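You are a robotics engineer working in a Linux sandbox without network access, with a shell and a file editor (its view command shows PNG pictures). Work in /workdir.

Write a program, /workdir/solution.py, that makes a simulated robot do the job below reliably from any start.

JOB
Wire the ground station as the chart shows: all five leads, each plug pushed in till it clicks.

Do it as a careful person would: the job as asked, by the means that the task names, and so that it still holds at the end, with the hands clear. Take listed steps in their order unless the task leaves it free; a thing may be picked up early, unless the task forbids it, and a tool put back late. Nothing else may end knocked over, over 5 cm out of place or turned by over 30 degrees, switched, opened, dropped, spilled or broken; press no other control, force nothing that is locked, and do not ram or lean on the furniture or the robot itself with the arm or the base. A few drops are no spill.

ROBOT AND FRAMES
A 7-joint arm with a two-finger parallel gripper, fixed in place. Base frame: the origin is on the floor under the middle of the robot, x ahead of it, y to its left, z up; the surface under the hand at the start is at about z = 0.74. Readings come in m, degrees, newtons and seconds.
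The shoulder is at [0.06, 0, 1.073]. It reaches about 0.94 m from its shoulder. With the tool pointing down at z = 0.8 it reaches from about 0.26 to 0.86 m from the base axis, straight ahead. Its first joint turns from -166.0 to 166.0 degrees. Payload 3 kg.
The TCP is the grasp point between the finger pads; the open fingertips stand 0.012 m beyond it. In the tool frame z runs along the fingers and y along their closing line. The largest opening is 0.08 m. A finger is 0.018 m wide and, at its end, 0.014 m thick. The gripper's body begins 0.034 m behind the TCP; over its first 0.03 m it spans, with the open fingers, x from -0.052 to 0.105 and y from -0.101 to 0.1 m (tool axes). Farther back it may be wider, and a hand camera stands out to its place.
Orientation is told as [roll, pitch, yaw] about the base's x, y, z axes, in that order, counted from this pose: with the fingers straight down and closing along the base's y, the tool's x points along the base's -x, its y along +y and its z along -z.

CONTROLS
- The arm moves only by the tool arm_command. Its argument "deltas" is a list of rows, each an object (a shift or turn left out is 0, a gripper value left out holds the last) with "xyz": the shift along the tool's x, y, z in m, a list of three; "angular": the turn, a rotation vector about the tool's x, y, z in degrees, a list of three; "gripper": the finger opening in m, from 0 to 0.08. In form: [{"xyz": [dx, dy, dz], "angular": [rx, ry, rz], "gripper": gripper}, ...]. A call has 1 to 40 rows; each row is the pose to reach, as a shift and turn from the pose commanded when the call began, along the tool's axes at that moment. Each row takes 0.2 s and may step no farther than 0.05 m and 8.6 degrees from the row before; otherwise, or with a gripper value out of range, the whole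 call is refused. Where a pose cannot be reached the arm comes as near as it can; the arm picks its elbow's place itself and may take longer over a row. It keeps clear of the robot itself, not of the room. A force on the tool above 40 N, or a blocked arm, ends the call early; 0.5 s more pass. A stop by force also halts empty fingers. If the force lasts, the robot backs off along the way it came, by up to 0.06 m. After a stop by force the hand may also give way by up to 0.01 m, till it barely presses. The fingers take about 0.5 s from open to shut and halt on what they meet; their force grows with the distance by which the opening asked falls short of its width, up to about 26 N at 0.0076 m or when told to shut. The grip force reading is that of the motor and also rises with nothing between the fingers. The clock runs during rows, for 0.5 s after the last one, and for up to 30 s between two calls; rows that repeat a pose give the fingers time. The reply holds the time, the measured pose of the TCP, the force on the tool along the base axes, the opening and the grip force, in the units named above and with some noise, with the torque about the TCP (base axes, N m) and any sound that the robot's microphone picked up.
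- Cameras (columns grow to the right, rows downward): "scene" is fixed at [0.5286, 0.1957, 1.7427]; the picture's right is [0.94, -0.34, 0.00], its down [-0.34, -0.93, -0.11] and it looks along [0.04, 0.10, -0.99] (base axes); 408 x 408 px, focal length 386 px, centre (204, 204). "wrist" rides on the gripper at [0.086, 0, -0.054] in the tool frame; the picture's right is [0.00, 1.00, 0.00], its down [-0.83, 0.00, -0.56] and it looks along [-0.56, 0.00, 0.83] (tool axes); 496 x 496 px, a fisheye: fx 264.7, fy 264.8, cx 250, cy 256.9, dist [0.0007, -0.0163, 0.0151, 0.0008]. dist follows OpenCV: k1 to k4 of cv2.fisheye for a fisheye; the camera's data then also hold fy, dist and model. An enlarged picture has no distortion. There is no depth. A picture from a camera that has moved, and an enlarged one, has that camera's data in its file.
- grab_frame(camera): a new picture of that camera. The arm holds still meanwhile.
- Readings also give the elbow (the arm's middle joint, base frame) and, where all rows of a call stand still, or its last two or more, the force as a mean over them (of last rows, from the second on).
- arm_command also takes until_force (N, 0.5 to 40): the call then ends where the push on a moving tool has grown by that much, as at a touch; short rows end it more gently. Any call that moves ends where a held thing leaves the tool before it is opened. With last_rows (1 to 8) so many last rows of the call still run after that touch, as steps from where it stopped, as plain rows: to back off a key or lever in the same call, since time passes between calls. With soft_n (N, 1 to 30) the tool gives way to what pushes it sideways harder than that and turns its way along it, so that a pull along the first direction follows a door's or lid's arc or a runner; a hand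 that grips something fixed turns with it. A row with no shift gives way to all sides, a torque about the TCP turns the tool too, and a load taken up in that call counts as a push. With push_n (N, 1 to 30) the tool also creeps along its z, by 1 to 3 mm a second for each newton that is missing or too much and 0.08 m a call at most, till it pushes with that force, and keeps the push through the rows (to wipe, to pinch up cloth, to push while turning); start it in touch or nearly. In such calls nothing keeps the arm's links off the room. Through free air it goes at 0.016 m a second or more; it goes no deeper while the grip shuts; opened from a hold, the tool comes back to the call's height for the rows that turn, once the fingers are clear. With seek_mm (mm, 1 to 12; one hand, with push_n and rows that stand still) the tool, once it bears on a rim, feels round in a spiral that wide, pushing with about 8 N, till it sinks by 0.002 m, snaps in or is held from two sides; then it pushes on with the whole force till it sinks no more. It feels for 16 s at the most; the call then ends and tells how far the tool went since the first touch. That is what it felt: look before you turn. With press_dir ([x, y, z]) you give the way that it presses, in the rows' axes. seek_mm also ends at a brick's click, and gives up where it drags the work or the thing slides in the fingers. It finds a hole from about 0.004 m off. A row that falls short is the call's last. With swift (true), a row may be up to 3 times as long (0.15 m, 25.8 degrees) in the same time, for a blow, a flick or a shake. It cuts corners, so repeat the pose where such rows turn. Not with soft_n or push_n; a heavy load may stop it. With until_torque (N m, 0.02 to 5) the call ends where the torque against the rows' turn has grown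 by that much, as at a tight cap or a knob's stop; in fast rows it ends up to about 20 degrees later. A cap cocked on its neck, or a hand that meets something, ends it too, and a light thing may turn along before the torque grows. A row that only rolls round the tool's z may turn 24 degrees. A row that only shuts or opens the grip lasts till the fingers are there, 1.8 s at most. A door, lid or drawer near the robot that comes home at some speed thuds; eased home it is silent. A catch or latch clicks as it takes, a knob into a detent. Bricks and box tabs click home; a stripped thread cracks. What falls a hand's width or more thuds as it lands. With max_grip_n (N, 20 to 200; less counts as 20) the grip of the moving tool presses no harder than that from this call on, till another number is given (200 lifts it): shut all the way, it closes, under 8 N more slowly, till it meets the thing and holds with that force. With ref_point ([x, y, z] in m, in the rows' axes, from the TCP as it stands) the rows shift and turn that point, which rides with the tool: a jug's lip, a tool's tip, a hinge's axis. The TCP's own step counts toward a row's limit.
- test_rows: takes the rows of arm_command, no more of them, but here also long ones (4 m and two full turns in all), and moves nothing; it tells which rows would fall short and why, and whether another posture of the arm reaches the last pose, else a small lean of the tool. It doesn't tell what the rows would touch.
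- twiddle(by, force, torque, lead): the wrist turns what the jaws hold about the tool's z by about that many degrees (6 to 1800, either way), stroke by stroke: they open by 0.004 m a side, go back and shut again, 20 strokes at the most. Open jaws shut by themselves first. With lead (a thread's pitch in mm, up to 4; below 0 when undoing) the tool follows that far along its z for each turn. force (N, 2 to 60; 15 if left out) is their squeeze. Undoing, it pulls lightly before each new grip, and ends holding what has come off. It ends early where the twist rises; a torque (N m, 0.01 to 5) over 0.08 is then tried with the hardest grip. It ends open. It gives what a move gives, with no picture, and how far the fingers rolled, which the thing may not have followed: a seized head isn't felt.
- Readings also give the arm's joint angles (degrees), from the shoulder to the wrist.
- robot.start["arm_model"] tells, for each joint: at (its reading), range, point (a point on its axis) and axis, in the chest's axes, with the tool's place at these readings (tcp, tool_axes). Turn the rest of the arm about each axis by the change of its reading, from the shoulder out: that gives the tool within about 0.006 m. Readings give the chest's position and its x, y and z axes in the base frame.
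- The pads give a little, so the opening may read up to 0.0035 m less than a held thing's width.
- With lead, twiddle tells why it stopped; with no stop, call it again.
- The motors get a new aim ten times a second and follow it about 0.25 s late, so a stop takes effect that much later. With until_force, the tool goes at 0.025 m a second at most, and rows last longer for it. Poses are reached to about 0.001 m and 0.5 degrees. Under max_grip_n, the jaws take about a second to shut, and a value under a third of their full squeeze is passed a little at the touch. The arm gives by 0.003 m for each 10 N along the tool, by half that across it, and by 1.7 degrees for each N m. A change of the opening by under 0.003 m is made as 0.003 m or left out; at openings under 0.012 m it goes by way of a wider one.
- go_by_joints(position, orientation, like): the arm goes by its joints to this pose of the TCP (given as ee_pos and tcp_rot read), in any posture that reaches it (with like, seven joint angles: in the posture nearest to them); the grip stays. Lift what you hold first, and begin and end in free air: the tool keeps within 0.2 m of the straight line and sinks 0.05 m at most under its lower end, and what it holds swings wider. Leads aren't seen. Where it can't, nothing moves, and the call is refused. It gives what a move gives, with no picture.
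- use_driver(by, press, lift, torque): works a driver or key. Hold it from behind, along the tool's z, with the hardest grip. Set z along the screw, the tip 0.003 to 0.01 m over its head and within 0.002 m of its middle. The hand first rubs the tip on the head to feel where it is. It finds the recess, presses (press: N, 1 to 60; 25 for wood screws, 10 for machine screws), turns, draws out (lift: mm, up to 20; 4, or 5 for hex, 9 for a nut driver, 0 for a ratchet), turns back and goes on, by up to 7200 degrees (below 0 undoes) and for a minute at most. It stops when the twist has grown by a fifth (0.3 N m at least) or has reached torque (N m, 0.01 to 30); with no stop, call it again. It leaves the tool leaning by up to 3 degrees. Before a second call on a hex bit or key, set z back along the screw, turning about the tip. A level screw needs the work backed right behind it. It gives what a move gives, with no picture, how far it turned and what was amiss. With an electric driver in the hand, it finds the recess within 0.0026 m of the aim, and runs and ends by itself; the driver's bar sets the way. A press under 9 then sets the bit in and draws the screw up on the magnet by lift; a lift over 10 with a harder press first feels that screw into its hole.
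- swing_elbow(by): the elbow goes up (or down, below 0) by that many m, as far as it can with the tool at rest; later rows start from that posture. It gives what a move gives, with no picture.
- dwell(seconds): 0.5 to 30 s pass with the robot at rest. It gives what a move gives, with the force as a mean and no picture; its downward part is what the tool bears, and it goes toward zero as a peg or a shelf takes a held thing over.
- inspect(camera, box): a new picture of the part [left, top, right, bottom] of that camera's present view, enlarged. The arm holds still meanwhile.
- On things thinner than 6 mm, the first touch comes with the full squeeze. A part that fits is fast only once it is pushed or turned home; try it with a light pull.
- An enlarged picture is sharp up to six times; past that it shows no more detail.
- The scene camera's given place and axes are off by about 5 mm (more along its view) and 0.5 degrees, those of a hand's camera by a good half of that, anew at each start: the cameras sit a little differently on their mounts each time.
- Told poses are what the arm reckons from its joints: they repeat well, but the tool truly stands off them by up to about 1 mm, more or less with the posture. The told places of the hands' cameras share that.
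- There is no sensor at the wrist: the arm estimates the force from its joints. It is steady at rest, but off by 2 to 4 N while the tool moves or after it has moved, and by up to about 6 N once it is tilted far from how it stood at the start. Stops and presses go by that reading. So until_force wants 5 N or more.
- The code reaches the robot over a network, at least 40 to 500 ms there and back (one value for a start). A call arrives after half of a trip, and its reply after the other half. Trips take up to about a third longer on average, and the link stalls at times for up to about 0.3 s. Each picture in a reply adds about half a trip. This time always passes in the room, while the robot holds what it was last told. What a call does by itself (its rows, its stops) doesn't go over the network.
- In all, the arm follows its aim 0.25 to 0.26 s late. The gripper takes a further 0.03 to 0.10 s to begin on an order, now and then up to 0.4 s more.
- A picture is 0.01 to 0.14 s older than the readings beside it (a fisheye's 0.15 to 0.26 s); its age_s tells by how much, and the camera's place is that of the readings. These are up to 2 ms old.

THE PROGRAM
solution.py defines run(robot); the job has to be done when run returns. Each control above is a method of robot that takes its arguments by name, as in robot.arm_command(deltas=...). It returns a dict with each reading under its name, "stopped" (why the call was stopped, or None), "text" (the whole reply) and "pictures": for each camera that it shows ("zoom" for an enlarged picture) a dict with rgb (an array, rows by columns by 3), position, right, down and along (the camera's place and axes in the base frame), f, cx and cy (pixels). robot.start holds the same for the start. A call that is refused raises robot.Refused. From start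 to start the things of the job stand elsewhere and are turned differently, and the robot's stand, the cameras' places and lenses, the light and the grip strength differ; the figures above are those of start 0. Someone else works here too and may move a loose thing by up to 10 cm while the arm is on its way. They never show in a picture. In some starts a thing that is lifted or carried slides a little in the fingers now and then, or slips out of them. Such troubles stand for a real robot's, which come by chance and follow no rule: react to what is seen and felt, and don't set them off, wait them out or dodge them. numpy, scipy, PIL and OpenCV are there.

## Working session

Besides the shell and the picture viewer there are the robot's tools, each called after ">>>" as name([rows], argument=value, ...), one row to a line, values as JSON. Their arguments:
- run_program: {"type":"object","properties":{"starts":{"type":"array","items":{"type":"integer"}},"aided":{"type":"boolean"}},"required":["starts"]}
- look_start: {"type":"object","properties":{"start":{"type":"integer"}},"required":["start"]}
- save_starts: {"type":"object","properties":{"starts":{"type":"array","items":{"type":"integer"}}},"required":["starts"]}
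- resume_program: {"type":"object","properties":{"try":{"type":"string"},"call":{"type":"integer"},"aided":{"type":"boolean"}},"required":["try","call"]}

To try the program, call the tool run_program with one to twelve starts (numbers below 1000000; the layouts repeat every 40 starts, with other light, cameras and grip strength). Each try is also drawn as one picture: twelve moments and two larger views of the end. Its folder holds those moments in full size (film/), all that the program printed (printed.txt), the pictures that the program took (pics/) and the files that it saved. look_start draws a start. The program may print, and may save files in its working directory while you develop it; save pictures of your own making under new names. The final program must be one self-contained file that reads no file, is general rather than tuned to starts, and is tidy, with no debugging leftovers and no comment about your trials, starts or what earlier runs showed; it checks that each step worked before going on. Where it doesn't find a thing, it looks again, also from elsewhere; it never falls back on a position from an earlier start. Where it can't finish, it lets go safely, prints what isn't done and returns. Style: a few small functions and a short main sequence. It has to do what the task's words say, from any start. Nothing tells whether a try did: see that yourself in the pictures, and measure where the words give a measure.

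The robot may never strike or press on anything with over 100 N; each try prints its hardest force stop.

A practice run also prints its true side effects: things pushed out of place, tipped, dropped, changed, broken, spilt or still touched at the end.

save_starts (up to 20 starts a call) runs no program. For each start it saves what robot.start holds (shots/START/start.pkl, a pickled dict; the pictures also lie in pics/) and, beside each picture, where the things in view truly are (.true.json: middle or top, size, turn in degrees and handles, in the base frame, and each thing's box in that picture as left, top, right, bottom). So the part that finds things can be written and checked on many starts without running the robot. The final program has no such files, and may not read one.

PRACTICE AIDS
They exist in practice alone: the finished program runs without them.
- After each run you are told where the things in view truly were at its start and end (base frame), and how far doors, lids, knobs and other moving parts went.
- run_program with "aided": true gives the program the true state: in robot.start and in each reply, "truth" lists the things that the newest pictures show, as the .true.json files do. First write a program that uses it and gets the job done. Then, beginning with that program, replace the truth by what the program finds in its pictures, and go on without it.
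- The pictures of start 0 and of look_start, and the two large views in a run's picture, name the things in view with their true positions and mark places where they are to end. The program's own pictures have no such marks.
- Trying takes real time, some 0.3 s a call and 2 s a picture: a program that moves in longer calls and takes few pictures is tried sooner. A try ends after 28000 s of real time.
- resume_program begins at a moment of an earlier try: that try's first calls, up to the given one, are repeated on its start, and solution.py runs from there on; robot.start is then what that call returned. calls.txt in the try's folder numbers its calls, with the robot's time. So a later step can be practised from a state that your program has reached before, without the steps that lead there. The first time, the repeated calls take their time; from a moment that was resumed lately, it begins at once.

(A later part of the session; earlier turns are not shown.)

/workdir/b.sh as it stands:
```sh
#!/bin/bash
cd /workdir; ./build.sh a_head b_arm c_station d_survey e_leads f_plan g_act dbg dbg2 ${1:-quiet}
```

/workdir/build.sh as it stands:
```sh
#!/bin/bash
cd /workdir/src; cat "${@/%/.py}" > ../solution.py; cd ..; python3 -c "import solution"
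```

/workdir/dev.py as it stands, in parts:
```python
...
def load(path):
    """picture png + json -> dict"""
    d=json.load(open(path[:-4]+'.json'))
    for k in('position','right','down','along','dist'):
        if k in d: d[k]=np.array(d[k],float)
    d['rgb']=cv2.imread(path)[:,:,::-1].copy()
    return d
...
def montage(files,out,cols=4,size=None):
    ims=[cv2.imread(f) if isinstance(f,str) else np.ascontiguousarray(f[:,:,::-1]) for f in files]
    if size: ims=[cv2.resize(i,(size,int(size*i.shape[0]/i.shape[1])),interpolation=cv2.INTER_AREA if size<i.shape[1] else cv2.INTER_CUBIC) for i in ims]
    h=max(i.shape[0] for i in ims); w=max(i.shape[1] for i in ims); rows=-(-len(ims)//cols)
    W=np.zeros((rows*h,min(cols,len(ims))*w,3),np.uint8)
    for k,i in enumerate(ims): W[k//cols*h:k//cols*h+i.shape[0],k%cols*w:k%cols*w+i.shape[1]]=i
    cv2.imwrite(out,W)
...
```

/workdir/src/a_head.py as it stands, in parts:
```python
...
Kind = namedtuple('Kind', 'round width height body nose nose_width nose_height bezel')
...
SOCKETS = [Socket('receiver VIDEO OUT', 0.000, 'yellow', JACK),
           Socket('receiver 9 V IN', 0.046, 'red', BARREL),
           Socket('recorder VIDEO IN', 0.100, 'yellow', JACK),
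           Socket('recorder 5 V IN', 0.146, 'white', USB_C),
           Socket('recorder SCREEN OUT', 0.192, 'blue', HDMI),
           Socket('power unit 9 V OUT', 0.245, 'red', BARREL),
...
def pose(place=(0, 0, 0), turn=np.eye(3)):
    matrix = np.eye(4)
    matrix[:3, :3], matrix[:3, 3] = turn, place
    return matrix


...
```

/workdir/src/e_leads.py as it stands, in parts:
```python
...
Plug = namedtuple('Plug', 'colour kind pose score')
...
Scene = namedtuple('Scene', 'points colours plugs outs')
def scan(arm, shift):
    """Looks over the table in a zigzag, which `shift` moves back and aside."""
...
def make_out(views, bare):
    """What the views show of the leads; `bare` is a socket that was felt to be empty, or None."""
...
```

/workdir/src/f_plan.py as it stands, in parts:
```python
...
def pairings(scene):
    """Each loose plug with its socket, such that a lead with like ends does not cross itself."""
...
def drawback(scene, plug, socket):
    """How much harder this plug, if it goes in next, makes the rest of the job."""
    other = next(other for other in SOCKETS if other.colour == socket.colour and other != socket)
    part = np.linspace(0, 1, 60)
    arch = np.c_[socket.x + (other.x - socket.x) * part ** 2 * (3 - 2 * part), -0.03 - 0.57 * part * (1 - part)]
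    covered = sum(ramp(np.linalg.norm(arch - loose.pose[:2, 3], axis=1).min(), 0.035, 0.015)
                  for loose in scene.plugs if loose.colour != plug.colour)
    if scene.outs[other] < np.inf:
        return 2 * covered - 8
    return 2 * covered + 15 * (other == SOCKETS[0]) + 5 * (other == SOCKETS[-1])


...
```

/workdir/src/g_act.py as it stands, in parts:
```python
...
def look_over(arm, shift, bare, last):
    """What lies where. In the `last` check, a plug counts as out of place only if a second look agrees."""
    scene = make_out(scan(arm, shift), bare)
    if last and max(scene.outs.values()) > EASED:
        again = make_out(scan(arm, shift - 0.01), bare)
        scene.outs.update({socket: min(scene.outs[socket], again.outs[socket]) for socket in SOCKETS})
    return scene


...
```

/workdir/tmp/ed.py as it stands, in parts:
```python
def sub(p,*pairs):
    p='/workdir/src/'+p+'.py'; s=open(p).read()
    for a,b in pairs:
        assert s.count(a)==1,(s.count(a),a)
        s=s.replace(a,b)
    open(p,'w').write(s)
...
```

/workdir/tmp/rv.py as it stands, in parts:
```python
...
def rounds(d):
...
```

View /workdir/tmp/m.png

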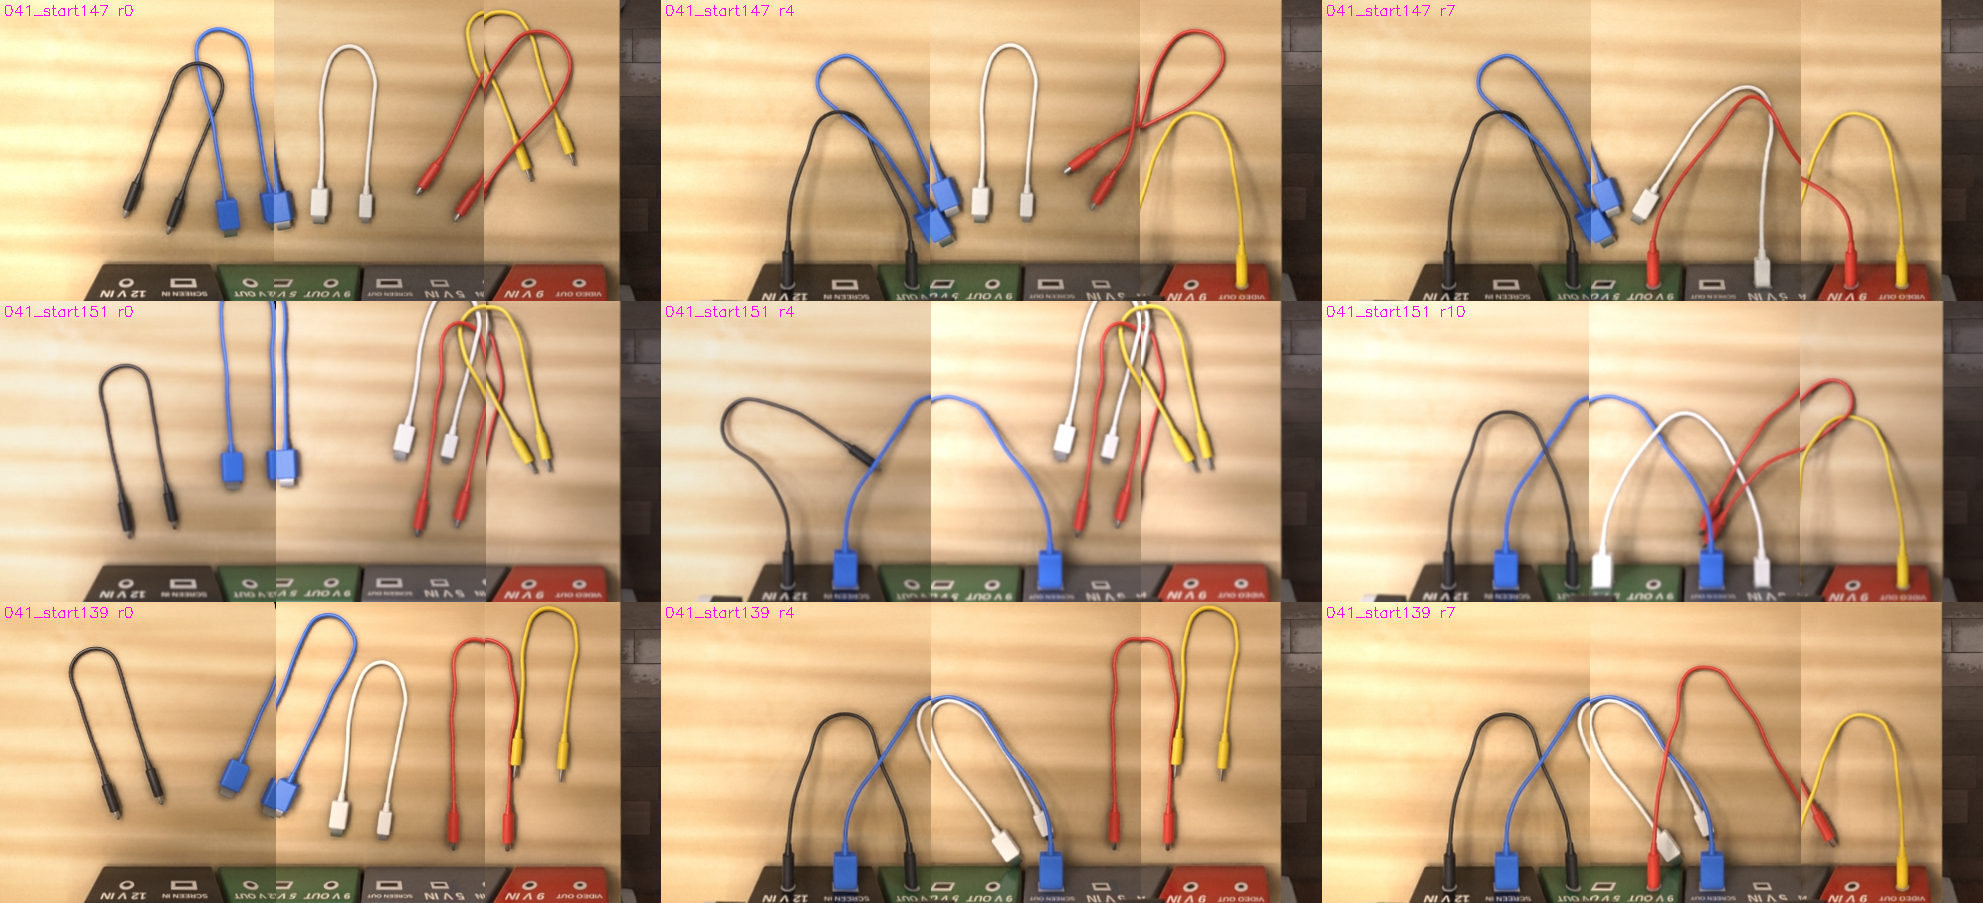

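```bash
cd /workdir && rm -rf tmp/src_041 && cp -r src tmp/src_041 && cd tmp && cat > e1.py <<'E'
from ed import *
sub('g_act',('''    """What lies where. In the `last` check, a plug counts as out of place only if a second look agrees."""
    scene = make_out(scan(arm, shift), bare)
''','''    """What lies where. In the `last` check, a plug counts as out of place only if a second look agrees."""
    sounds, views = len(arm.heard), scan(arm, shift)
    while len(arm.heard) > sounds:
        sounds, views = len(arm.heard), scan(arm, shift)
    scene = make_out(views, bare)
'''))
sub('f_plan',('''    """How much harder this plug, if it goes in next, makes the rest of the job."""
''','''    """How much harder this plug, if it goes in next, makes the rest of the job.

    Its lead will hang over the plugs under its arch, and sweep others along on its way there.
    """
'''),('''        return 2 * covered - 8
    return 2 * covered + 15''','''        return 2 * covered - 4
    middle = np.mean([loose.pose[:2, 3] for loose in scene.plugs if loose.colour == plug.colour], 0)
    way = np.linalg.norm((middle - ((socket.x + other.x) / 2, 0)) * (0.6, 1))
    return 2 * covered + 70 * way + 15'''))
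E
cat ed.py | head -20; python3 e1.py; cd ..; ./b.sh; cat > tmp/t_k4.py <<'E'
# first choices per layout, old against new drawback
from rv import *
import importlib
seen={}
for d in sorted(glob.glob('runs/0[2-4]*_start*')):
    lay=int(d.split('start')[1])%40
    try: S=pickle.load(open(d+'/scenes.pkl','rb'))
    except: continue
    if len(S)<11 or len(S[0]['plugs'])<10: continue
    seen[lay]=(d,S[0])
for lay,(d,s) in sorted(seen.items()):
    out=[]
    plugs=[Plug(c,Kind(*k),P,sc) for c,k,P,sc in s['plugs']]
    scene=Scene(s['points'],s['colours'],plugs,{k:np.inf for k in SOCKETS})
    best={}
    for p,so in pairings(scene): best[p.colour]=min(best.get(p.colour,99),drawback(scene,p,so))
    print(lay,' '.join('%s %.1f(y%d)'%(c[:3],v,max(p.pose[1,3] for p in plugs if p.colour==c)*1e3) for c,v in sorted(best.items(),key=lambda t:t[1])))
E
./py tmp/t_k4.py
```

```text
def sub(p,*pairs):
    p='/workdir/src/'+p+'.py'; s=open(p).read()
    for a,b in pairs:
        assert s.count(a)==1,(s.count(a),a)
        s=s.replace(a,b)
    open(p,'w').write(s)
def between(p,a,b,new):
    p='/workdir/src/'+p+'.py'; s=open(p).read(); i=s.index(a); j=s.index(b,i) if b else len(s)
    open(p,'w').write(s[:i]+new+s[j:])
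0 whi 8.1(y-62) yel 8.9(y-88) red 9.0(y-66) blu 9.1(y-63) bla 10.0(y-98)
1 blu 5.6(y-46) whi 5.8(y-69) yel 11.1(y-108) red 11.2(y-83) bla 11.6(y-120)
2 yel 6.4(y-56) blu 7.5(y-45) whi 9.1(y-79) red 10.6(y-84) bla 11.5(y-129)
3 yel 7.6(y-75) whi 9.7(y-90) blu 10.5(y-88) red 11.3(y-99) bla 17.0(y-192)
4 yel 6.6(y-62) blu 7.7(y-62) red 9.2(y-60) whi 11.4(y-111) bla 13.7(y-151)
5 whi 7.0(y-65) bla 7.3(y-53) red 9.9(y-66) yel 9.9(y-105) blu 12.5(y-144)
6 whi 7.3(y-80) red 7.6(y-57) blu 9.7(y-98) yel 10.2(y-105) bla 15.9(y-193)
7 whi 5.7(y-44) yel 8.8(y-94) blu 8.8(y-81) red 9.3(y-94) bla 13.4(y-143)
8 blu 6.9(y-48) yel 7.5(y-79) whi 8.7(y-85) red 9.8(y-73) bla 10.0(y-106)
9 whi 7.3(y-70) yel 8.1(y-76) red 9.3(y-82) bla 9.4(y-85) blu 10.3(y-63)
10 red 7.6(y-40) yel 8.2(y-85) whi 8.5(y-74) blu 8.8(y-56) bla 11.8(y-133)
11 whi 8.2(y-52) yel 8.2(y-102) blu 10.6(y-119) red 11.7(y-98) bla 13.0(y-149)
12 whi 5.3(y-49) blu 7.8(y-74) yel 8.5(y-80) red 9.0(y-62) bla 13.0(y-149)
13 bla 7.8(y-74) yel 8.0(y-85) blu 8.3(y-62) whi 11.1(y-100) red 12.1(y-98)
14 yel 5.2(y-41) whi 6.0(y-55) blu 6.3(y-46) red 11.6(y-106) bla 14.7(y-172)
15 blu 7.5(y-81) yel 8.2(y-87) red 8.9(y-62) whi 9.2(y-87) bla 15.4(y-128)
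16 yel 7.2(y-68) whi 7.8(y-82) bla 8.0(y-62) blu 9.8(y-105) red 10.5(y-82)
17 yel 5.9(y-52) blu 7.2(y-57) whi 8.8(y-94) red 10.3(y-80) bla 12.4(y-134)
18 blu 7.6(y-67) yel 7.8(y-80) whi 8.5(y-83) red 10.8(y-94) bla 10.8(y-112)
19 whi 6.8(y-46) red 7.5(y-40) bla 8.0(y-71) blu 8.2(y-75) yel 10.4(y-116)
20 yel 5.4(y-58) whi 7.4(y-73) bla 8.2(y-71) red 9.0(y-64) blu 11.5(y-104)
21 yel 6.7(y-50) whi 9.2(y-92) blu 10.6(y-114) bla 11.2(y-124) red 11.5(y-99)
22 blu 7.0(y-53) red 7.8(y-42) whi 7.9(y-79) yel 8.0(y-78) bla 8.2(y-54)
23 whi 7.9(y-58) yel 8.0(y-80) blu 8.2(y-80) red 9.8(y-89) bla 12.9(y-149)
24 yel 5.7(y-47) blu 8.7(y-48) whi 9.7(y-92) red 11.4(y-97) bla 11.6(y-131)
25 blu 6.5(y-39) bla 7.3(y-65) whi 7.5(y-58) yel 8.2(y-98) red 9.0(y-73)
26 bla 6.9(y-85) yel 9.9(y-109) whi 11.2(y-71) red 11.3(y-70) blu 12.1(y-151)
27 bla 6.7(y-55) blu 7.6(y-53) whi 8.6(y-62) red 9.7(y-65) yel 10.5(y-113)
28 blu 5.4(y-61) red 7.9(y-54) bla 8.5(y-81) yel 10.7(y-124) whi 12.2(y-134)
29 bla 6.1(y-48) whi 7.7(y-53) red 7.9(y-56) blu 8.1(y-59) yel 9.5(y-116)
30 whi 7.0(y-61) blu 10.3(y-96) red 10.4(y-62) bla 11.9(y-130) yel 12.2(y-147)
31 bla 6.3(y-51) red 7.4(y-53) blu 9.4(y-103) yel 10.5(y-121) whi 13.5(y-124)
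32 bla 6.9(y-66) yel 7.7(y-72) whi 7.8(y-53) blu 7.8(y-48) red 9.8(y-76)
33 blu 6.9(y-71) red 8.2(y-55) yel 11.7(y-130) bla 12.1(y-137) whi 16.0(y-158)
34 yel 6.8(y-67) blu 7.6(y-53) whi 9.2(y-87) red 9.8(y-74) bla 12.2(y-144)
35 yel 4.6(y-48) red 8.4(y-59) whi 10.4(y-86) bla 12.4(y-145) blu 12.4(y-113)
36 whi 8.4(y-52) red 8.7(y-47) yel 10.0(y-109) blu 11.3(y-75) bla 13.3(y-148)
37 blu 8.3(y-54) yel 9.4(y-104) red 10.4(y-100) bla 11.2(y-128) whi 11.8(y-99)
38 blu 6.9(y-40) yel 7.0(y-61) whi 7.9(y-83) bla 8.3(y-78) red 10.0(y-81)
39 yel 7.4(y-42) whi 8.1(y-73) red 8.7(y-76) blu 11.7(y-64) bla 14.4(y-159)
```

```bash
cd /workdir && sed -i 's/        return 2 \* covered - 4/        return 2 * covered/' src/f_plan.py && ./b.sh
```

```text
(no output)
```

>>> run_program(starts=[179,187,191,192,184,173,160,196])

```text
start 179: the program ran to its end; ended at 600 s after 409 calls; force stops 0; side effects: none; picture: runs/042_start179/film.png
truly, at the start (base frame, m): yellow lead middle [0.191, 0.521, 0.742]; yellow lead plug middle [0.25, 0.601, 0.745], turned -50.0 degrees; yellow lead plug middle [0.281, 0.564, 0.745], turned -50.0 degrees; red lead middle [0.275, 0.515, 0.742]; red lead plug middle [0.341, 0.613, 0.745], turned -46.0 degrees; red lead plug middle [0.375, 0.578, 0.745], turned -46.0 degrees; white lead middle [0.356, 0.445, 0.742]; white lead plug middle [0.421, 0.523, 0.744], turned -53.0 degrees; white lead plug middle [0.45, 0.485, 0.744], turned -53.0 degrees; blue lead middle [0.377, 0.366, 0.742]; blue lead plug middle [0.476, 0.429, 0.745], turned -69.0 degrees; blue lead plug middle [0.492, 0.384, 0.745], turned -69.0 degrees; black lead middle [0.535, 0.236, 0.742]; black lead plug middle [0.556, 0.332, 0.745], turned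 -26.0 degrees; black lead plug middle [0.599, 0.311, 0.745], turned -26.0 degrees
truly, at the end (base frame, m): yellow lead middle [0.277, 0.587, 0.759]; yellow lead plug middle [0.309, 0.688, 0.776], turned -45.0 degrees; yellow lead plug middle [0.379, 0.617, 0.776], turned -45.0 degrees; red lead middle [0.335, 0.51, 0.758]; red lead plug middle [0.339, 0.653, 0.776], turned -45.0 degrees; red lead plug middle [0.479, 0.512, 0.776], turned -45.0 degrees; white lead middle [0.398, 0.466, 0.757]; white lead plug middle [0.411, 0.583, 0.775], turned -44.0 degrees; white lead plug middle [0.513, 0.48, 0.776], turned -45.0 degrees; blue lead middle [0.442, 0.405, 0.758]; blue lead plug middle [0.442, 0.549, 0.776], turned -45.0 degrees; blue lead plug middle [0.587, 0.404, 0.776], turned -45.0 degrees; black lead middle [0.52, 0.343, 0.762]; black lead plug middle [0.545, 0.447, 0.776], turned -45.0 degrees; black lead plug middle [0.625, 0.367, 0.776], turned -45.0 degrees; lithium cell middle [0.849, 0.12, 0.779], turned 135.0 degrees
r7 n264 7 bla (400,-34,6) h9 s0.75 c6.9 CABLE p8 a-58 | dz 0.7 F3 gap -1.5 | park (420,-109) --
r10 n351 2 yel (90,-97,5) h-50 s1.21 c0.2 a-3 | dz 0.1 F2 gap -1.4 | own 0.39 oth 0.33 park (99,-79) --
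10 of 10 plugs have clicked home.
rounds 12 cal 33 0.17 outs [1.2, 0.5, 0.5, 0.9, 0.7, 0.8, 0.5, 0.8, 0.6, 1.8] real 807

start 187: the program ran to its end; ended at 1205 s after 681 calls; force stops 0; side effects: none; picture: runs/042_start187/film.png
truly, at the start (base frame, m): yellow lead middle [0.395, 0.391, 0.742]; yellow lead plug middle [0.414, 0.489, 0.745], turned -25.0 degrees; yellow lead plug middle [0.457, 0.469, 0.745], turned -25.0 degrees; red lead middle [0.418, 0.419, 0.746]; red lead plug middle [0.525, 0.465, 0.745], turned -79.0 degrees; red lead plug middle [0.533, 0.418, 0.745], turned -80.0 degrees; white lead middle [0.543, 0.308, 0.742]; white lead plug middle [0.601, 0.393, 0.744], turned -47.0 degrees; white lead plug middle [0.633, 0.357, 0.744], turned -47.0 degrees; blue lead middle [0.618, 0.224, 0.743]; blue lead plug middle [0.664, 0.332, 0.745], turned -35.0 degrees; blue lead plug middle [0.703, 0.304, 0.746], turned -37.0 degrees; black lead middle [0.664, 0.203, 0.744]; black lead plug middle [0.741, 0.264, 0.745], turned -65.0 degrees; black lead plug middle [0.761, 0.221, 0.745], turned -65.0 degrees
truly, at the end (base frame, m): yellow lead middle [0.454, 0.481, 0.759]; yellow lead plug middle [0.485, 0.582, 0.776], turned -45.0 degrees; yellow lead plug middle [0.556, 0.511, 0.776], turned -45.0 degrees; red lead middle [0.506, 0.41, 0.758]; red lead plug middle [0.516, 0.547, 0.776], turned -45.0 degrees; red lead plug middle [0.655, 0.406, 0.775], turned -48.0 degrees; white lead middle [0.572, 0.362, 0.759]; white lead plug middle [0.588, 0.477, 0.776], turned -45.0 degrees; white lead plug middle [0.689, 0.374, 0.776], turned -45.0 degrees; blue lead middle [0.631, 0.291, 0.759]; blue lead plug middle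 [0.619, 0.443, 0.777], turned -45.0 degrees; blue lead plug middle [0.764, 0.297, 0.777], turned -45.0 degrees; black lead middle [0.699, 0.236, 0.76]; black lead plug middle [0.721, 0.341, 0.775], turned -45.0 degrees; black lead plug middle [0.801, 0.261, 0.776], turned -45.0 degrees; lithium cell middle [1.025, 0.014, 0.779], turned 135.0 degrees
r5 n196 2 yel (83,-81,5) h-40 s1.14 c0.4 p5 a-2 l3 | dz 0.0 F1 gap -1.2 | own 0.47 oth 0.38 park (99,-79) --
r6 n220 2 yel (103,-75,4) h-42 s1.16 c0.6 a-3 m10 | dz 0.1 F-1 gap -1.0 | own 0.72 oth 0.00 sag 0.00 dep -13.7 sag 0.00 dep -14.0 sag 0.00 dep -10.2 pus -6.5 sag 0.00 dep -9.7 pus 3.2 park (110,-99) --
r10 n380 4 blu (296,-72,7) h18 s0.71 c7.2 CABLE p4 a-70 m4 | dz 0.2 F2 gap -1.0 | park (309,-139) --
r12 n437 8 blu (303,-45,8) h38 s0.89 c7.6 CABLE p-8 a-80 m-20 z20 | dz -0.0 F0 gap -0.8 | park (309,-89) --
r13 n458 8 blu (310,-46,9) h36 s0.77 c9.2 CABLE p-10 a-41 l3 z20 e(15,-20,0) | dz 0.4 F-1 gap 0.0 | park (280,-79) --
r14 n481 8 blu (312,-34,10) h24 s0.67 c7.5 CABLE p-16 a-62 m12 z26 | dz 0.4 F0 gap 0.0 | park (329,-79) --
r15 n502 8 blu (304,-39,10) h34 s0.75 c7.6 CABLE p-16 a-80 z23 | dz -0.2 F1 gap -0.5 | park (360,-79) --
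r16 n525 8 blu (311,-40,9) h31 s0.77 c11.7 CABLE p-12 a-116 m-72 e(-8,-10,5) | dz 0.1 F2 gap -1.3 | park (340,-120) <pop@532> --
r18 n579 4 blu (205,-50,12) h37 s0.85 c6.8 CABLE p-26 a-43 m8 z32 | dz 0.6 F0 gap -1.3 | park (200,-69) lif 1.00 --
10 of 10 plugs have clicked home.
rounds 21 cal 33 0.14 outs [0.9, 1.2, 0.8, 1.0, 0.9, 1.5, 0.9, 1.8, 1.4, 0.9] real 1530

start 191: the program ran to its end; ended at 1149 s after 844 calls; force stops 1, the hardest at 40 N; side effects: none; picture: runs/042_start191/film.png
truly, at the start (base frame, m): yellow lead middle [0.26, 0.454, 0.747]; yellow lead plug middle [0.292, 0.547, 0.745], turned -31.0 degrees; yellow lead plug middle [0.31, 0.535, 0.745], turned -16.0 degrees; red lead middle [0.315, 0.456, 0.744]; red lead plug middle [0.389, 0.535, 0.745], turned -61.0 degrees; red lead plug middle [0.426, 0.51, 0.745], turned -56.0 degrees; white lead middle [0.285, 0.408, 0.743]; white lead plug middle [0.354, 0.481, 0.744], turned -59.0 degrees; white lead plug middle [0.383, 0.443, 0.744], turned -59.0 degrees; blue lead middle [0.428, 0.274, 0.742]; blue lead plug middle [0.488, 0.375, 0.745], turned -42.0 degrees; blue lead plug middle [0.523, 0.342, 0.745], turned -42.0 degrees; black lead middle [0.565, 0.235, 0.742]; black lead plug middle [0.597, 0.327, 0.745], turned -33.0 degrees; black lead plug middle [0.638, 0.301, 0.745], turned -33.0 degrees
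truly, at the end (base frame, m): yellow lead middle [0.335, 0.541, 0.76]; yellow lead plug middle [0.344, 0.652, 0.776], turned -45.0 degrees; yellow lead plug middle [0.415, 0.582, 0.776], turned -45.0 degrees; red lead middle [0.39, 0.485, 0.761]; red lead plug middle [0.374, 0.617, 0.776], turned -49.0 degrees; red lead plug middle [0.514, 0.476, 0.776], turned -46.0 degrees; white lead middle [0.421, 0.457, 0.76]; white lead plug middle [0.446, 0.548, 0.776], turned -46.0 degrees; white lead plug middle [0.548, 0.445, 0.776], turned -46.0 degrees; blue lead middle [0.478, 0.369, 0.759]; blue lead plug middle [0.477, 0.514, 0.776], turned -45.0 degrees; blue lead plug middle [0.623, 0.368, 0.776], turned -45.0 degrees; black lead middle [0.557, 0.307, 0.759]; black lead plug middle [0.58, 0.411, 0.776], turned -45.0 degrees; black lead plug middle [0.66, 0.332, 0.776], turned -45.0 degrees; lithium cell middle [0.884, 0.085, 0.779], turned 135.0 degrees
   !! short 54 [ 0.0006 -0.0091 -0.0017]
   !! short 151 [-0.0011 -0.0091  0.0002]
r8 n295 0 yel (29,-113,5) h48 s1.26 c5.6 p4 a-2 z17 e(-19,17,0) | dz 1.1 F4 gap -1.3 | own 0.55 oth 0.05 sag 5.7 park (10,-129) --
r9 n323 0 yel (13,-137,7) h50 s1.30 c0.2 p10 a-2 fla 12.6 gap -0.40 f 1.4 | dz -0.2 F1 gap -1.3 | own 0.71 oth 0.00 sag 0.00 dep -14.9 sag 0.00 dep -9.1 pus -2.3 OK
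r10 n368 2 yel (78,-69,7) h56 s0.93 c8.2 CABLE p-5 a-79 m-28 z20 | dz 0.1 F3 gap -1.4 | park (10,-129) lif 1.00 --
r11 n393 2 yel (57,-70,8) h69 s1.13 c10.3 CABLE a-90 m-8 z32 e(22,-12,0) | dz 0.1 F0 gap -4.0 MISS | --
r12 n415 2 yel (46,-71,7) h66 s1.24 c10.3 CABLE p-7 a-91 z29 e(23,-10,0) | dz -0.1 F2 gap -4.0 MISS | --
r13 n435 2 yel (41,-76,6) h73 s1.10 c14.2 CABLE a-50 m-24 l10 e(2,-29,8) | dz -0.2 F0 gap -4.0 MISS | --
r14 n456 2 yel (62,-42,8) h47 s0.96 c11.4 p-10 a-9 m-32 l6 z18 e(28,7,11) | dz 5.3 F2 gap 18.7 MISS | --
r15 n478 2 yel (56,-56,6) h56 s0.97 c12.7 CABLE p-10 a-40 m-20 l10 e(-4,-29,8) | dz 0.2 F1 gap -4.0 MISS | --
r16 n498 2 yel (71,-52,10) h39 s0.82 c11.6 p-6 a-7 m-20 l3 e(7,14,17) | dz 0.8 F2 gap -1.3 | own 0.53 oth 0.02 <pop@508> sag 0.00 dep -14.7 sag 0.00 dep -14.8 sag 0.00 dep -14.8 sag 0.00 dep -14.8 sag 0.00 dep -14.8 sag 0.00 dep -14.7 sag 0.00 dep -14.7 park (69,-99) --
r17 n586 2 yel (64,-84,8) h34 s1.01 c2.8 p-8 a-4 m-10 e(-5,12,4) | dz -0.1 F0 gap -1.3 | own 0.62 oth 0.19 park (99,-59) --
   !! call 618 stopped in row 4: the force on the tool passed its limit at 40 N (the readings are from after the stop); the commanded pose is now the measured one [1.7, 0.3, 0.7]
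   !! short 640 [-0.0006 -0.0095 -0.0053]
r18 n609 2 yel (98,-62,7) h6 s1.09 c0.2 p-13 a-4 fla 12.6 gap -0.40 f 0.70 | dz -0.3 F1 gap -1.3 | own 0.80 oth 0.00 sag 0.00 dep -13.4 sag 0.00 dep -10.3 pus 1.5 OK
r19 n655 1 red (39,-18,10) h33 s0.94 c6.1 CABLE p-17 a-43 m12 z32 | dz -0.1 F1 gap -1.1 | park (50,-59) lif 1.00 --
r20 n677 1 red (28,-31,10) h36 s1.01 c6.0 CABLE p-20 a-43 m4 z30 | dz 0.4 F1 gap -1.1 | park (50,-59) lif 1.00 --
r21 n699 1 red (39,-20,10) h18 s0.89 c5.2 p-16 a-5 m-20 l3 z18 fla 15.8 gap -0.60 f 3.4 | dz -1.7 F4 gap -1.1 | own 0.90 oth 0.00 sag 0.00 dep -6.8 pus -7.2 sag 0.00 dep -6.0 pus -5.0 sag 0.00 dep -6.8 pus -6.4 sag 0.00 dep -6.9 pus -6.0 sag 0.00 dep -6.9 pus -6.4 sag 0.00 dep -5.7 pus -4.1 sag 0.00 dep -6.4 pus -5.8 park (80,-99) --
10 of 10 plugs have clicked home.
rounds 23 cal 35 0.26 outs [1.0, 1.2, 0.8, 0.9, 0.5, 1.2, 0.3, 1.2, 0.9, 0.5] real 1957

start 192: the program ran to its end; ended at 870 s after 531 calls; force stops 0; side effects: none; picture: runs/042_start192/film.png
truly, at the start (base frame, m): yellow lead middle [0.344, 0.359, 0.742]; yellow lead plug middle [0.366, 0.456, 0.745], turned -27.0 degrees; yellow lead plug middle [0.409, 0.434, 0.745], turned -27.0 degrees; red lead middle [0.39, 0.278, 0.742]; red lead plug middle [0.443, 0.383, 0.745], turned -39.0 degrees; red lead plug middle [0.481, 0.353, 0.745], turned -39.0 degrees; white lead middle [0.487, 0.238, 0.742]; white lead plug middle [0.531, 0.33, 0.744], turned -39.0 degrees; white lead plug middle [0.568, 0.299, 0.744], turned -39.0 degrees; blue lead middle [0.554, 0.151, 0.742]; blue lead plug middle [0.593, 0.26, 0.745], turned -31.0 degrees; blue lead plug middle [0.636, 0.237, 0.745], turned -33.0 degrees; black lead middle [0.605,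 0.107, 0.742]; black lead plug middle [0.65, 0.195, 0.745], turned -42.0 degrees; black lead plug middle [0.685, 0.162, 0.745], turned -41.0 degrees
truly, at the end (base frame, m): yellow lead middle [0.383, 0.41, 0.759]; yellow lead plug middle [0.415, 0.511, 0.776], turned -45.0 degrees; yellow lead plug middle [0.485, 0.44, 0.776], turned -45.0 degrees; red lead middle [0.442, 0.335, 0.76]; red lead plug middle [0.445, 0.476, 0.776], turned -45.0 degrees; red lead plug middle [0.585, 0.336, 0.776], turned -46.0 degrees; white lead middle [0.504, 0.288, 0.763]; white lead plug middle [0.517, 0.406, 0.776], turned -45.0 degrees; white lead plug middle [0.619, 0.303, 0.776], turned -45.0 degrees; blue lead middle [0.548, 0.229, 0.756]; blue lead plug middle [0.548, 0.373, 0.776], turned -45.0 degrees; blue lead plug middle [0.693, 0.227, 0.775], turned -45.0 degrees; black lead middle [0.619, 0.179, 0.763]; black lead plug middle [0.649, 0.269, 0.777], turned -46.0 degrees; black lead plug middle [0.73, 0.19, 0.776], turned -45.0 degrees; lithium cell middle [0.955, -0.057, 0.779], turned 135.0 degrees
r6 n234 0 yel (5,-86,5) h17 s1.27 c0.2 a-3 | dz -0.1 F1 gap -1.0 | own 0.81 oth 0.00 sag 0.71 dep -11.0 pus -6.7 sag 1.9 dep -9.8 pus -1.7 sag 4.4 dep -8.6 pus -2.5 sag 6.4 park (9,-109) --
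   !! short 312 [ 0.0009 -0.0092 -0.0011]
   !! short 347 [-0.0007 -0.009  -0.0037]
r9 n362 8 blu (353,-28,7) h-28 s0.97 c7.2 CABLE p3 a-70 m4 | dz 0.5 F5 gap -1.2 | park (350,-69) --
r10 n385 8 blu (345,-68,5) h-20 s0.97 c2.9 a-3 e(28,-10,13) | dz 10.8 F2 gap 6.4 MISS | --
r12 n439 3 whi (201,-30,5) h29 s0.96 c9.4 CABLE p4 a-57 e(28,-8,8) | dz 0.3 F2 gap -1.5 | park (260,-79) --
10 of 10 plugs have clicked home.
rounds 15 cal 35 0.12 outs [1.0, 1.2, 1.8, 0.5, 0.7, 1.2, 0.5, 1.4, 0.8, 1.8] real 1182

start 184: the program ran to its end; ended at 618 s after 435 calls; force stops 0; side effects: none; picture: runs/042_start184/film.png
truly, at the start (base frame, m): yellow lead middle [0.405, 0.476, 0.742]; yellow lead plug middle [0.454, 0.563, 0.745], turned -43.0 degrees; yellow lead plug middle [0.489, 0.53, 0.745], turned -43.0 degrees; red lead middle [0.399, 0.381, 0.742]; red lead plug middle [0.485, 0.461, 0.745], turned -59.0 degrees; red lead plug middle [0.51, 0.42, 0.745], turned -59.0 degrees; white lead middle [0.51, 0.3, 0.742]; white lead plug middle [0.553, 0.392, 0.744], turned -38.0 degrees; white lead plug middle [0.59, 0.362, 0.744], turned -38.0 degrees; blue lead middle [0.605, 0.24, 0.742]; blue lead plug middle [0.663, 0.337, 0.745], turned -47.0 degrees; blue lead plug middle [0.704, 0.309, 0.745], turned -42.0 degrees; black lead middle [0.574, 0.185, 0.744]; black lead plug middle [0.632, 0.264, 0.745], turned -48.0 degrees; black lead plug middle [0.66, 0.23, 0.745], turned -50.0 degrees
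truly, at the end (base frame, m): yellow lead middle [0.454, 0.479, 0.763]; yellow lead plug middle [0.485, 0.582, 0.776], turned -45.0 degrees; yellow lead plug middle [0.556, 0.511, 0.776], turned -45.0 degrees; red lead middle [0.514, 0.402, 0.758]; red lead plug middle [0.516, 0.547, 0.776], turned -45.0 degrees; red lead plug middle [0.656, 0.406, 0.776], turned -45.0 degrees; white lead middle [0.573, 0.362, 0.759]; white lead plug middle [0.587, 0.477, 0.776], turned -45.0 degrees; white lead plug middle [0.69, 0.374, 0.776], turned -45.0 degrees; blue lead middle [0.62, 0.299, 0.757]; blue lead plug middle [0.619, 0.443, 0.776], turned -45.0 degrees; blue lead plug middle [0.764, 0.298, 0.776], turned -45.0 degrees; black lead middle [0.697, 0.236, 0.761]; black lead plug middle [0.721, 0.341, 0.776], turned -45.0 degrees; black lead plug middle [0.801, 0.261, 0.775], turned -45.0 degrees; lithium cell middle [1.025, 0.014, 0.779], turned 135.0 degrees
r5 n192 6 whi (234,-76,5) h-40 s1.09 c0.6 a-3 m10 | dz -0.1 F-0 gap -0.6 | own 0.68 oth 0.18 park (250,-79) --
10 of 10 plugs have clicked home.
rounds 13 cal 35 0.15 outs [1.0, 1.5, 1.0, 0.5, 0.6, 1.0, 0.3, 1.8, 1.4, 0.8] real 871

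start 173: the program ran to its end; ended at 828 s after 569 calls; force stops 0; side effects: none; picture: runs/042_start173/film.png
truly, at the start (base frame, m): yellow lead middle [0.346, 0.408, 0.744]; yellow lead plug middle [0.362, 0.505, 0.745], turned -24.0 degrees; yellow lead plug middle [0.406, 0.488, 0.745], turned -24.0 degrees; red lead middle [0.342, 0.369, 0.743]; red lead plug middle [0.437, 0.437, 0.746], turned -65.0 degrees; red lead plug middle [0.457, 0.393, 0.745], turned -65.0 degrees; white lead middle [0.457, 0.271, 0.742]; white lead plug middle [0.497, 0.364, 0.744], turned -36.0 degrees; white lead plug middle [0.535, 0.335, 0.744], turned -36.0 degrees; blue lead middle [0.544, 0.214, 0.742]; blue lead plug middle [0.586, 0.324, 0.745], turned -33.0 degrees; blue lead plug middle [0.627, 0.298, 0.745], turned -33.0 degrees; black lead middle [0.623, 0.145, 0.742]; black lead plug middle [0.656, 0.237, 0.745], turned -34.0 degrees; black lead plug middle [0.696, 0.211, 0.745], turned -34.0 degrees
truly, at the end (base frame, m): yellow lead middle [0.382, 0.481, 0.762]; yellow lead plug middle [0.415, 0.582, 0.776], turned -45.0 degrees; yellow lead plug middle [0.485, 0.511, 0.776], turned -45.0 degrees; red lead middle [0.44, 0.406, 0.757]; red lead plug middle [0.445, 0.547, 0.775], turned -45.0 degrees; red lead plug middle [0.586, 0.406, 0.776], turned -45.0 degrees; white lead middle [0.505, 0.359, 0.759]; white lead plug middle [0.517, 0.477, 0.776], turned -45.0 degrees; white lead plug middle [0.619, 0.374, 0.776], turned -45.0 degrees; blue lead middle [0.558, 0.294, 0.757]; blue lead plug middle [0.548, 0.443, 0.775], turned -45.0 degrees; blue lead plug middle [0.694, 0.298, 0.776], turned -45.0 degrees; black lead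 middle [0.621, 0.243, 0.762]; black lead plug middle [0.649, 0.34, 0.777], turned -46.0 degrees; black lead plug middle [0.731, 0.261, 0.776], turned -45.0 degrees; lithium cell middle [0.955, 0.014, 0.779], turned 135.0 degrees
r4 n161 0 yel (19,-105,6) h20 s1.27 c0.2 p4 a-2 | dz 0.6 F4 gap -1.5 | own 0.77 oth 0.00 sag 0.00 dep -11.8 sag 0.00 dep -11.3 pus -8.0 sag 0.00 dep -15.0 sag 0.00 dep -11.5 pus -7.0 sag 0.00 dep -14.0 sag 0.00 dep -15.1 sag 0.00 dep -15.1 park (9,-119) --
r8 n352 5 red (159,-117,5) h-41 s1.24 c3.7 a-7 e(0,-15,13) | dz 7.9 F3 gap 6.3 MISS | --
r9 n374 3 whi (188,-75,4) h39 s1.07 c8.6 CABLE a-38 e(-23,-19,8) | dz 0.6 F4 gap -1.3 | park (199,-59) --
r10 n397 3 whi (196,-59,7) h31 s0.98 c3.8 a-3 m-10 e(-27,-10,13) | dz 0.2 F3 gap -0.7 | bac 26.1 <pop@404> own 0.89 oth 0.00 sag 0.00 pus -0.69 OK
r12 n462 5 red (160,-115,5) h-40 s1.14 c6.0 CABLE a-39 m-4 | dz 0.7 F4 gap -1.5 | park (139,-149) --
r14 n518 1 red (144,-62,7) h-50 s0.96 c6.7 p-7 a-8 m20 l10 e(-13,-22,5) | dz 0.8 F5 gap -1.3 | bac 28.8 own 0.84 oth 0.00 sag 3.5 dep -8.1 sag 3.3 dep -9.0 sag 3.1 dep -4.8 pus -2.5 OK
10 of 10 plugs have clicked home.
rounds 15 cal 35 0.21 outs [1.0, 1.2, 1.5, 0.8, 0.8, 0.5, 0.6, 0.9, 0.5, 0.5] real 1291

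start 160: the program ran to its end; ended at 704 s after 428 calls; force stops 0; side effects: none; picture: runs/042_start160/film.png
truly, at the start (base frame, m): yellow lead middle [0.363, 0.388, 0.742]; yellow lead plug middle [0.383, 0.485, 0.745], turned -25.0 degrees; yellow lead plug middle [0.426, 0.465, 0.745], turned -25.0 degrees; red lead middle [0.412, 0.339, 0.742]; red lead plug middle [0.488, 0.431, 0.745], turned -51.0 degrees; red lead plug middle [0.514, 0.392, 0.745], turned -52.0 degrees; white lead middle [0.477, 0.303, 0.742]; white lead plug middle [0.551, 0.374, 0.744], turned -59.0 degrees; white lead plug middle [0.573, 0.331, 0.744], turned -61.0 degrees; blue lead middle [0.577, 0.18, 0.742]; blue lead plug middle [0.63, 0.285, 0.745], turned -38.0 degrees; blue lead plug middle [0.667, 0.255, 0.745], turned -38.0 degrees; black lead middle [0.644, 0.098, 0.742]; black lead plug middle [0.64, 0.195, 0.745], turned -11.0 degrees; black lead plug middle [0.687, 0.186, 0.745], turned -11.0 degrees
truly, at the end (base frame, m): yellow lead middle [0.418, 0.445, 0.759]; yellow lead plug middle [0.45, 0.546, 0.776], turned -45.0 degrees; yellow lead plug middle [0.521, 0.475, 0.775], turned -45.0 degrees; red lead middle [0.477, 0.369, 0.758]; red lead plug middle [0.48, 0.511, 0.776], turned -45.0 degrees; red lead plug middle [0.621, 0.371, 0.776], turned -45.0 degrees; white lead middle [0.539, 0.325, 0.758]; white lead plug middle [0.552, 0.442, 0.776], turned -45.0 degrees; white lead plug middle [0.654, 0.339, 0.776], turned -46.0 degrees; blue lead middle [0.584, 0.263, 0.759]; blue lead plug middle [0.583, 0.408, 0.776], turned -45.0 degrees; blue lead plug middle [0.729, 0.262, 0.776], turned -45.0 degrees; black lead middle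 [0.663, 0.201, 0.759]; black lead plug middle [0.686, 0.306, 0.776], turned -45.0 degrees; black lead plug middle [0.766, 0.226, 0.776], turned -45.0 degrees; lithium cell middle [0.99, -0.021, 0.779], turned 135.0 degrees
r9 n334 7 bla (354,-108,5) h56 s1.09 c2.0 a-3 e(-11,7,4) | dz 0.2 F4 gap -0.9 | own 0.60 oth 0.33 park (330,-89) --
10 of 10 plugs have clicked home.
rounds 12 cal 35 0.18 outs [0.5, 1.2, 1.2, 0.5, 0.8, 1.0, 0.9, 0.8, 0.8, 0.7] real 886

start 196: the program ran to its end; ended at 768 s after 481 calls; force stops 0; side effects: none; picture: runs/042_start196/film.png
truly, at the start (base frame, m): yellow lead middle [0.215, 0.511, 0.744]; yellow lead plug middle [0.242, 0.607, 0.745], turned -28.0 degrees; yellow lead plug middle [0.274, 0.587, 0.746], turned -25.0 degrees; red lead middle [0.261, 0.519, 0.742]; red lead plug middle [0.358, 0.588, 0.745], turned -67.0 degrees; red lead plug middle [0.376, 0.543, 0.745], turned -65.0 degrees; white lead middle [0.396, 0.396, 0.742]; white lead plug middle [0.415, 0.493, 0.744], turned -28.0 degrees; white lead plug middle [0.462, 0.477, 0.744], turned -25.0 degrees; blue lead middle [0.444, 0.298, 0.742]; blue lead plug middle [0.501, 0.4, 0.745], turned -41.0 degrees; blue lead plug middle [0.537, 0.369, 0.745], turned -41.0 degrees; black lead middle [0.346, 0.319, 0.744]; black lead plug middle [0.407, 0.394, 0.746], turned -51.0 degrees; black lead plug middle [0.437, 0.357, 0.745], turned -55.0 degrees
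truly, at the end (base frame, m): yellow lead middle [0.279, 0.585, 0.765]; yellow lead plug middle [0.379, 0.617, 0.776], turned 135.0 degrees; yellow lead plug middle [0.309, 0.688, 0.776], turned 135.0 degrees; red lead middle [0.334, 0.511, 0.76]; red lead plug middle [0.338, 0.653, 0.777], turned -46.0 degrees; red lead plug middle [0.479, 0.512, 0.776], turned -45.0 degrees; white lead middle [0.4, 0.464, 0.758]; white lead plug middle [0.411, 0.583, 0.776], turned -45.0 degrees; white lead plug middle [0.512, 0.48, 0.775], turned -45.0 degrees; blue lead middle [0.444, 0.404, 0.757]; blue lead plug middle [0.442, 0.549, 0.776], turned -45.0 degrees; blue lead plug middle [0.588, 0.404, 0.776], turned -45.0 degrees; black lead middle [0.521, 0.342, 0.76]; black lead plug middle [0.545, 0.447, 0.776], turned -45.0 degrees; black lead plug middle [0.624, 0.367, 0.775], turned -44.0 degrees; lithium cell middle [0.849, 0.12, 0.779], turned 135.0 degrees
r7 n263 2 yel (-9,-27,7) h34 s1.12 c7.2 CABLE p10 a-67 | dz -0.4 F1 gap -1.4 | park (30,-79) --
r9 n319 9 bla (324,-149,5) h-26 s1.07 c6.8 CABLE p-4 a-50 m8 | dz -0.4 F0 gap -1.6 | park (290,-200) --
r11 n373 7 bla (233,-150,8) h92 s0.96 c4.7 p-12 a-5 m10 z17 fla 15.6 gap -0.20 f 5.2 | dz -1.3 F4 gap -1.2 | bac 19.4 own 0.67 oth 0.18 park (230,-179) --
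   !! short 418 [ 0.0009 -0.0094 -0.0024]
10 of 10 plugs have clicked home.
rounds 14 cal 35 0.13 outs [1.5, 1.5, 2.0, 0.6, 0.3, 2.0, 0.2, 0.3, 1.0, 1.5] real 1137
```

```bash
cd /workdir && cat > tmp/t_k5.py <<'E'
from rv import *
ims=[]
for run,k in (('042_start173',4),('042_start173',5),('042_start192',6),('042_start187',6),('042_start191',16),('042_start191',21)):
    R=rounds(run); o=R[k]['other']
    for l in (o[:3]+[o[-1]]+[None]*4)[:4]:
        if l is None: ims.append(np.zeros((300,300,3),np.uint8)); continue
        im=load(l['file'])['rgb']; im=cv2.resize(im,(300,300)); cv2.putText(im,'%s r%d %d gap %.1f'%(run[-3:],k,l['n'],l['gap']*1e3),(3,15),0,0.5,(255,0,255),1); ims.append(im)
montage(ims,'tmp/m.png',8)
E
./py tmp/t_k5.py
```

```text
(no output)
```

View /workdir/tmp/m.png

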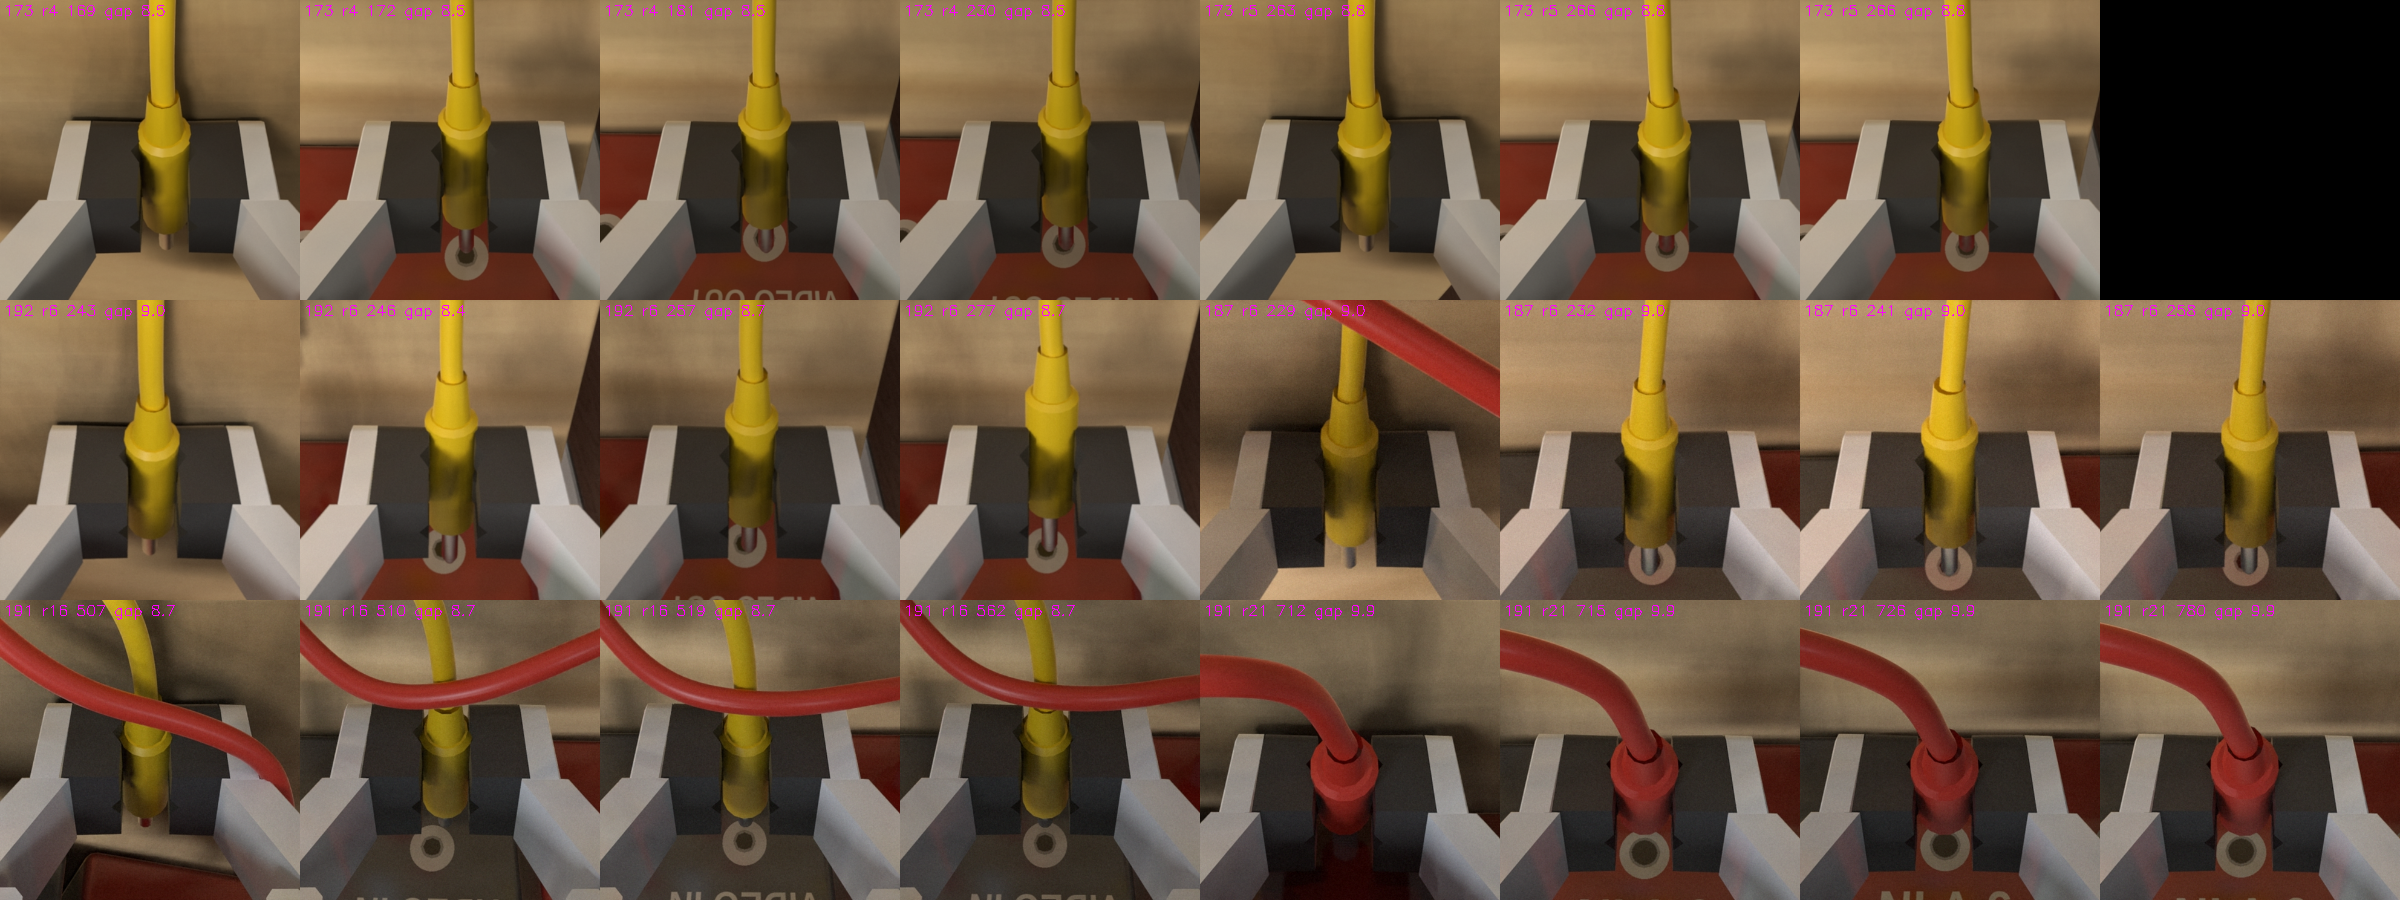

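```bash
cd /workdir && ls runs/042_start179 | head -20; ls tmp/*.py | wc -l; grep -l "truly" -r runs/042_start179 tmp/*.py 2>/dev/null | head
```

```text
calls.txt
film
film.png
lines.txt
log.pkl
pics
printed.txt
scenes.pkl
sight.pkl
solution.py
70
```

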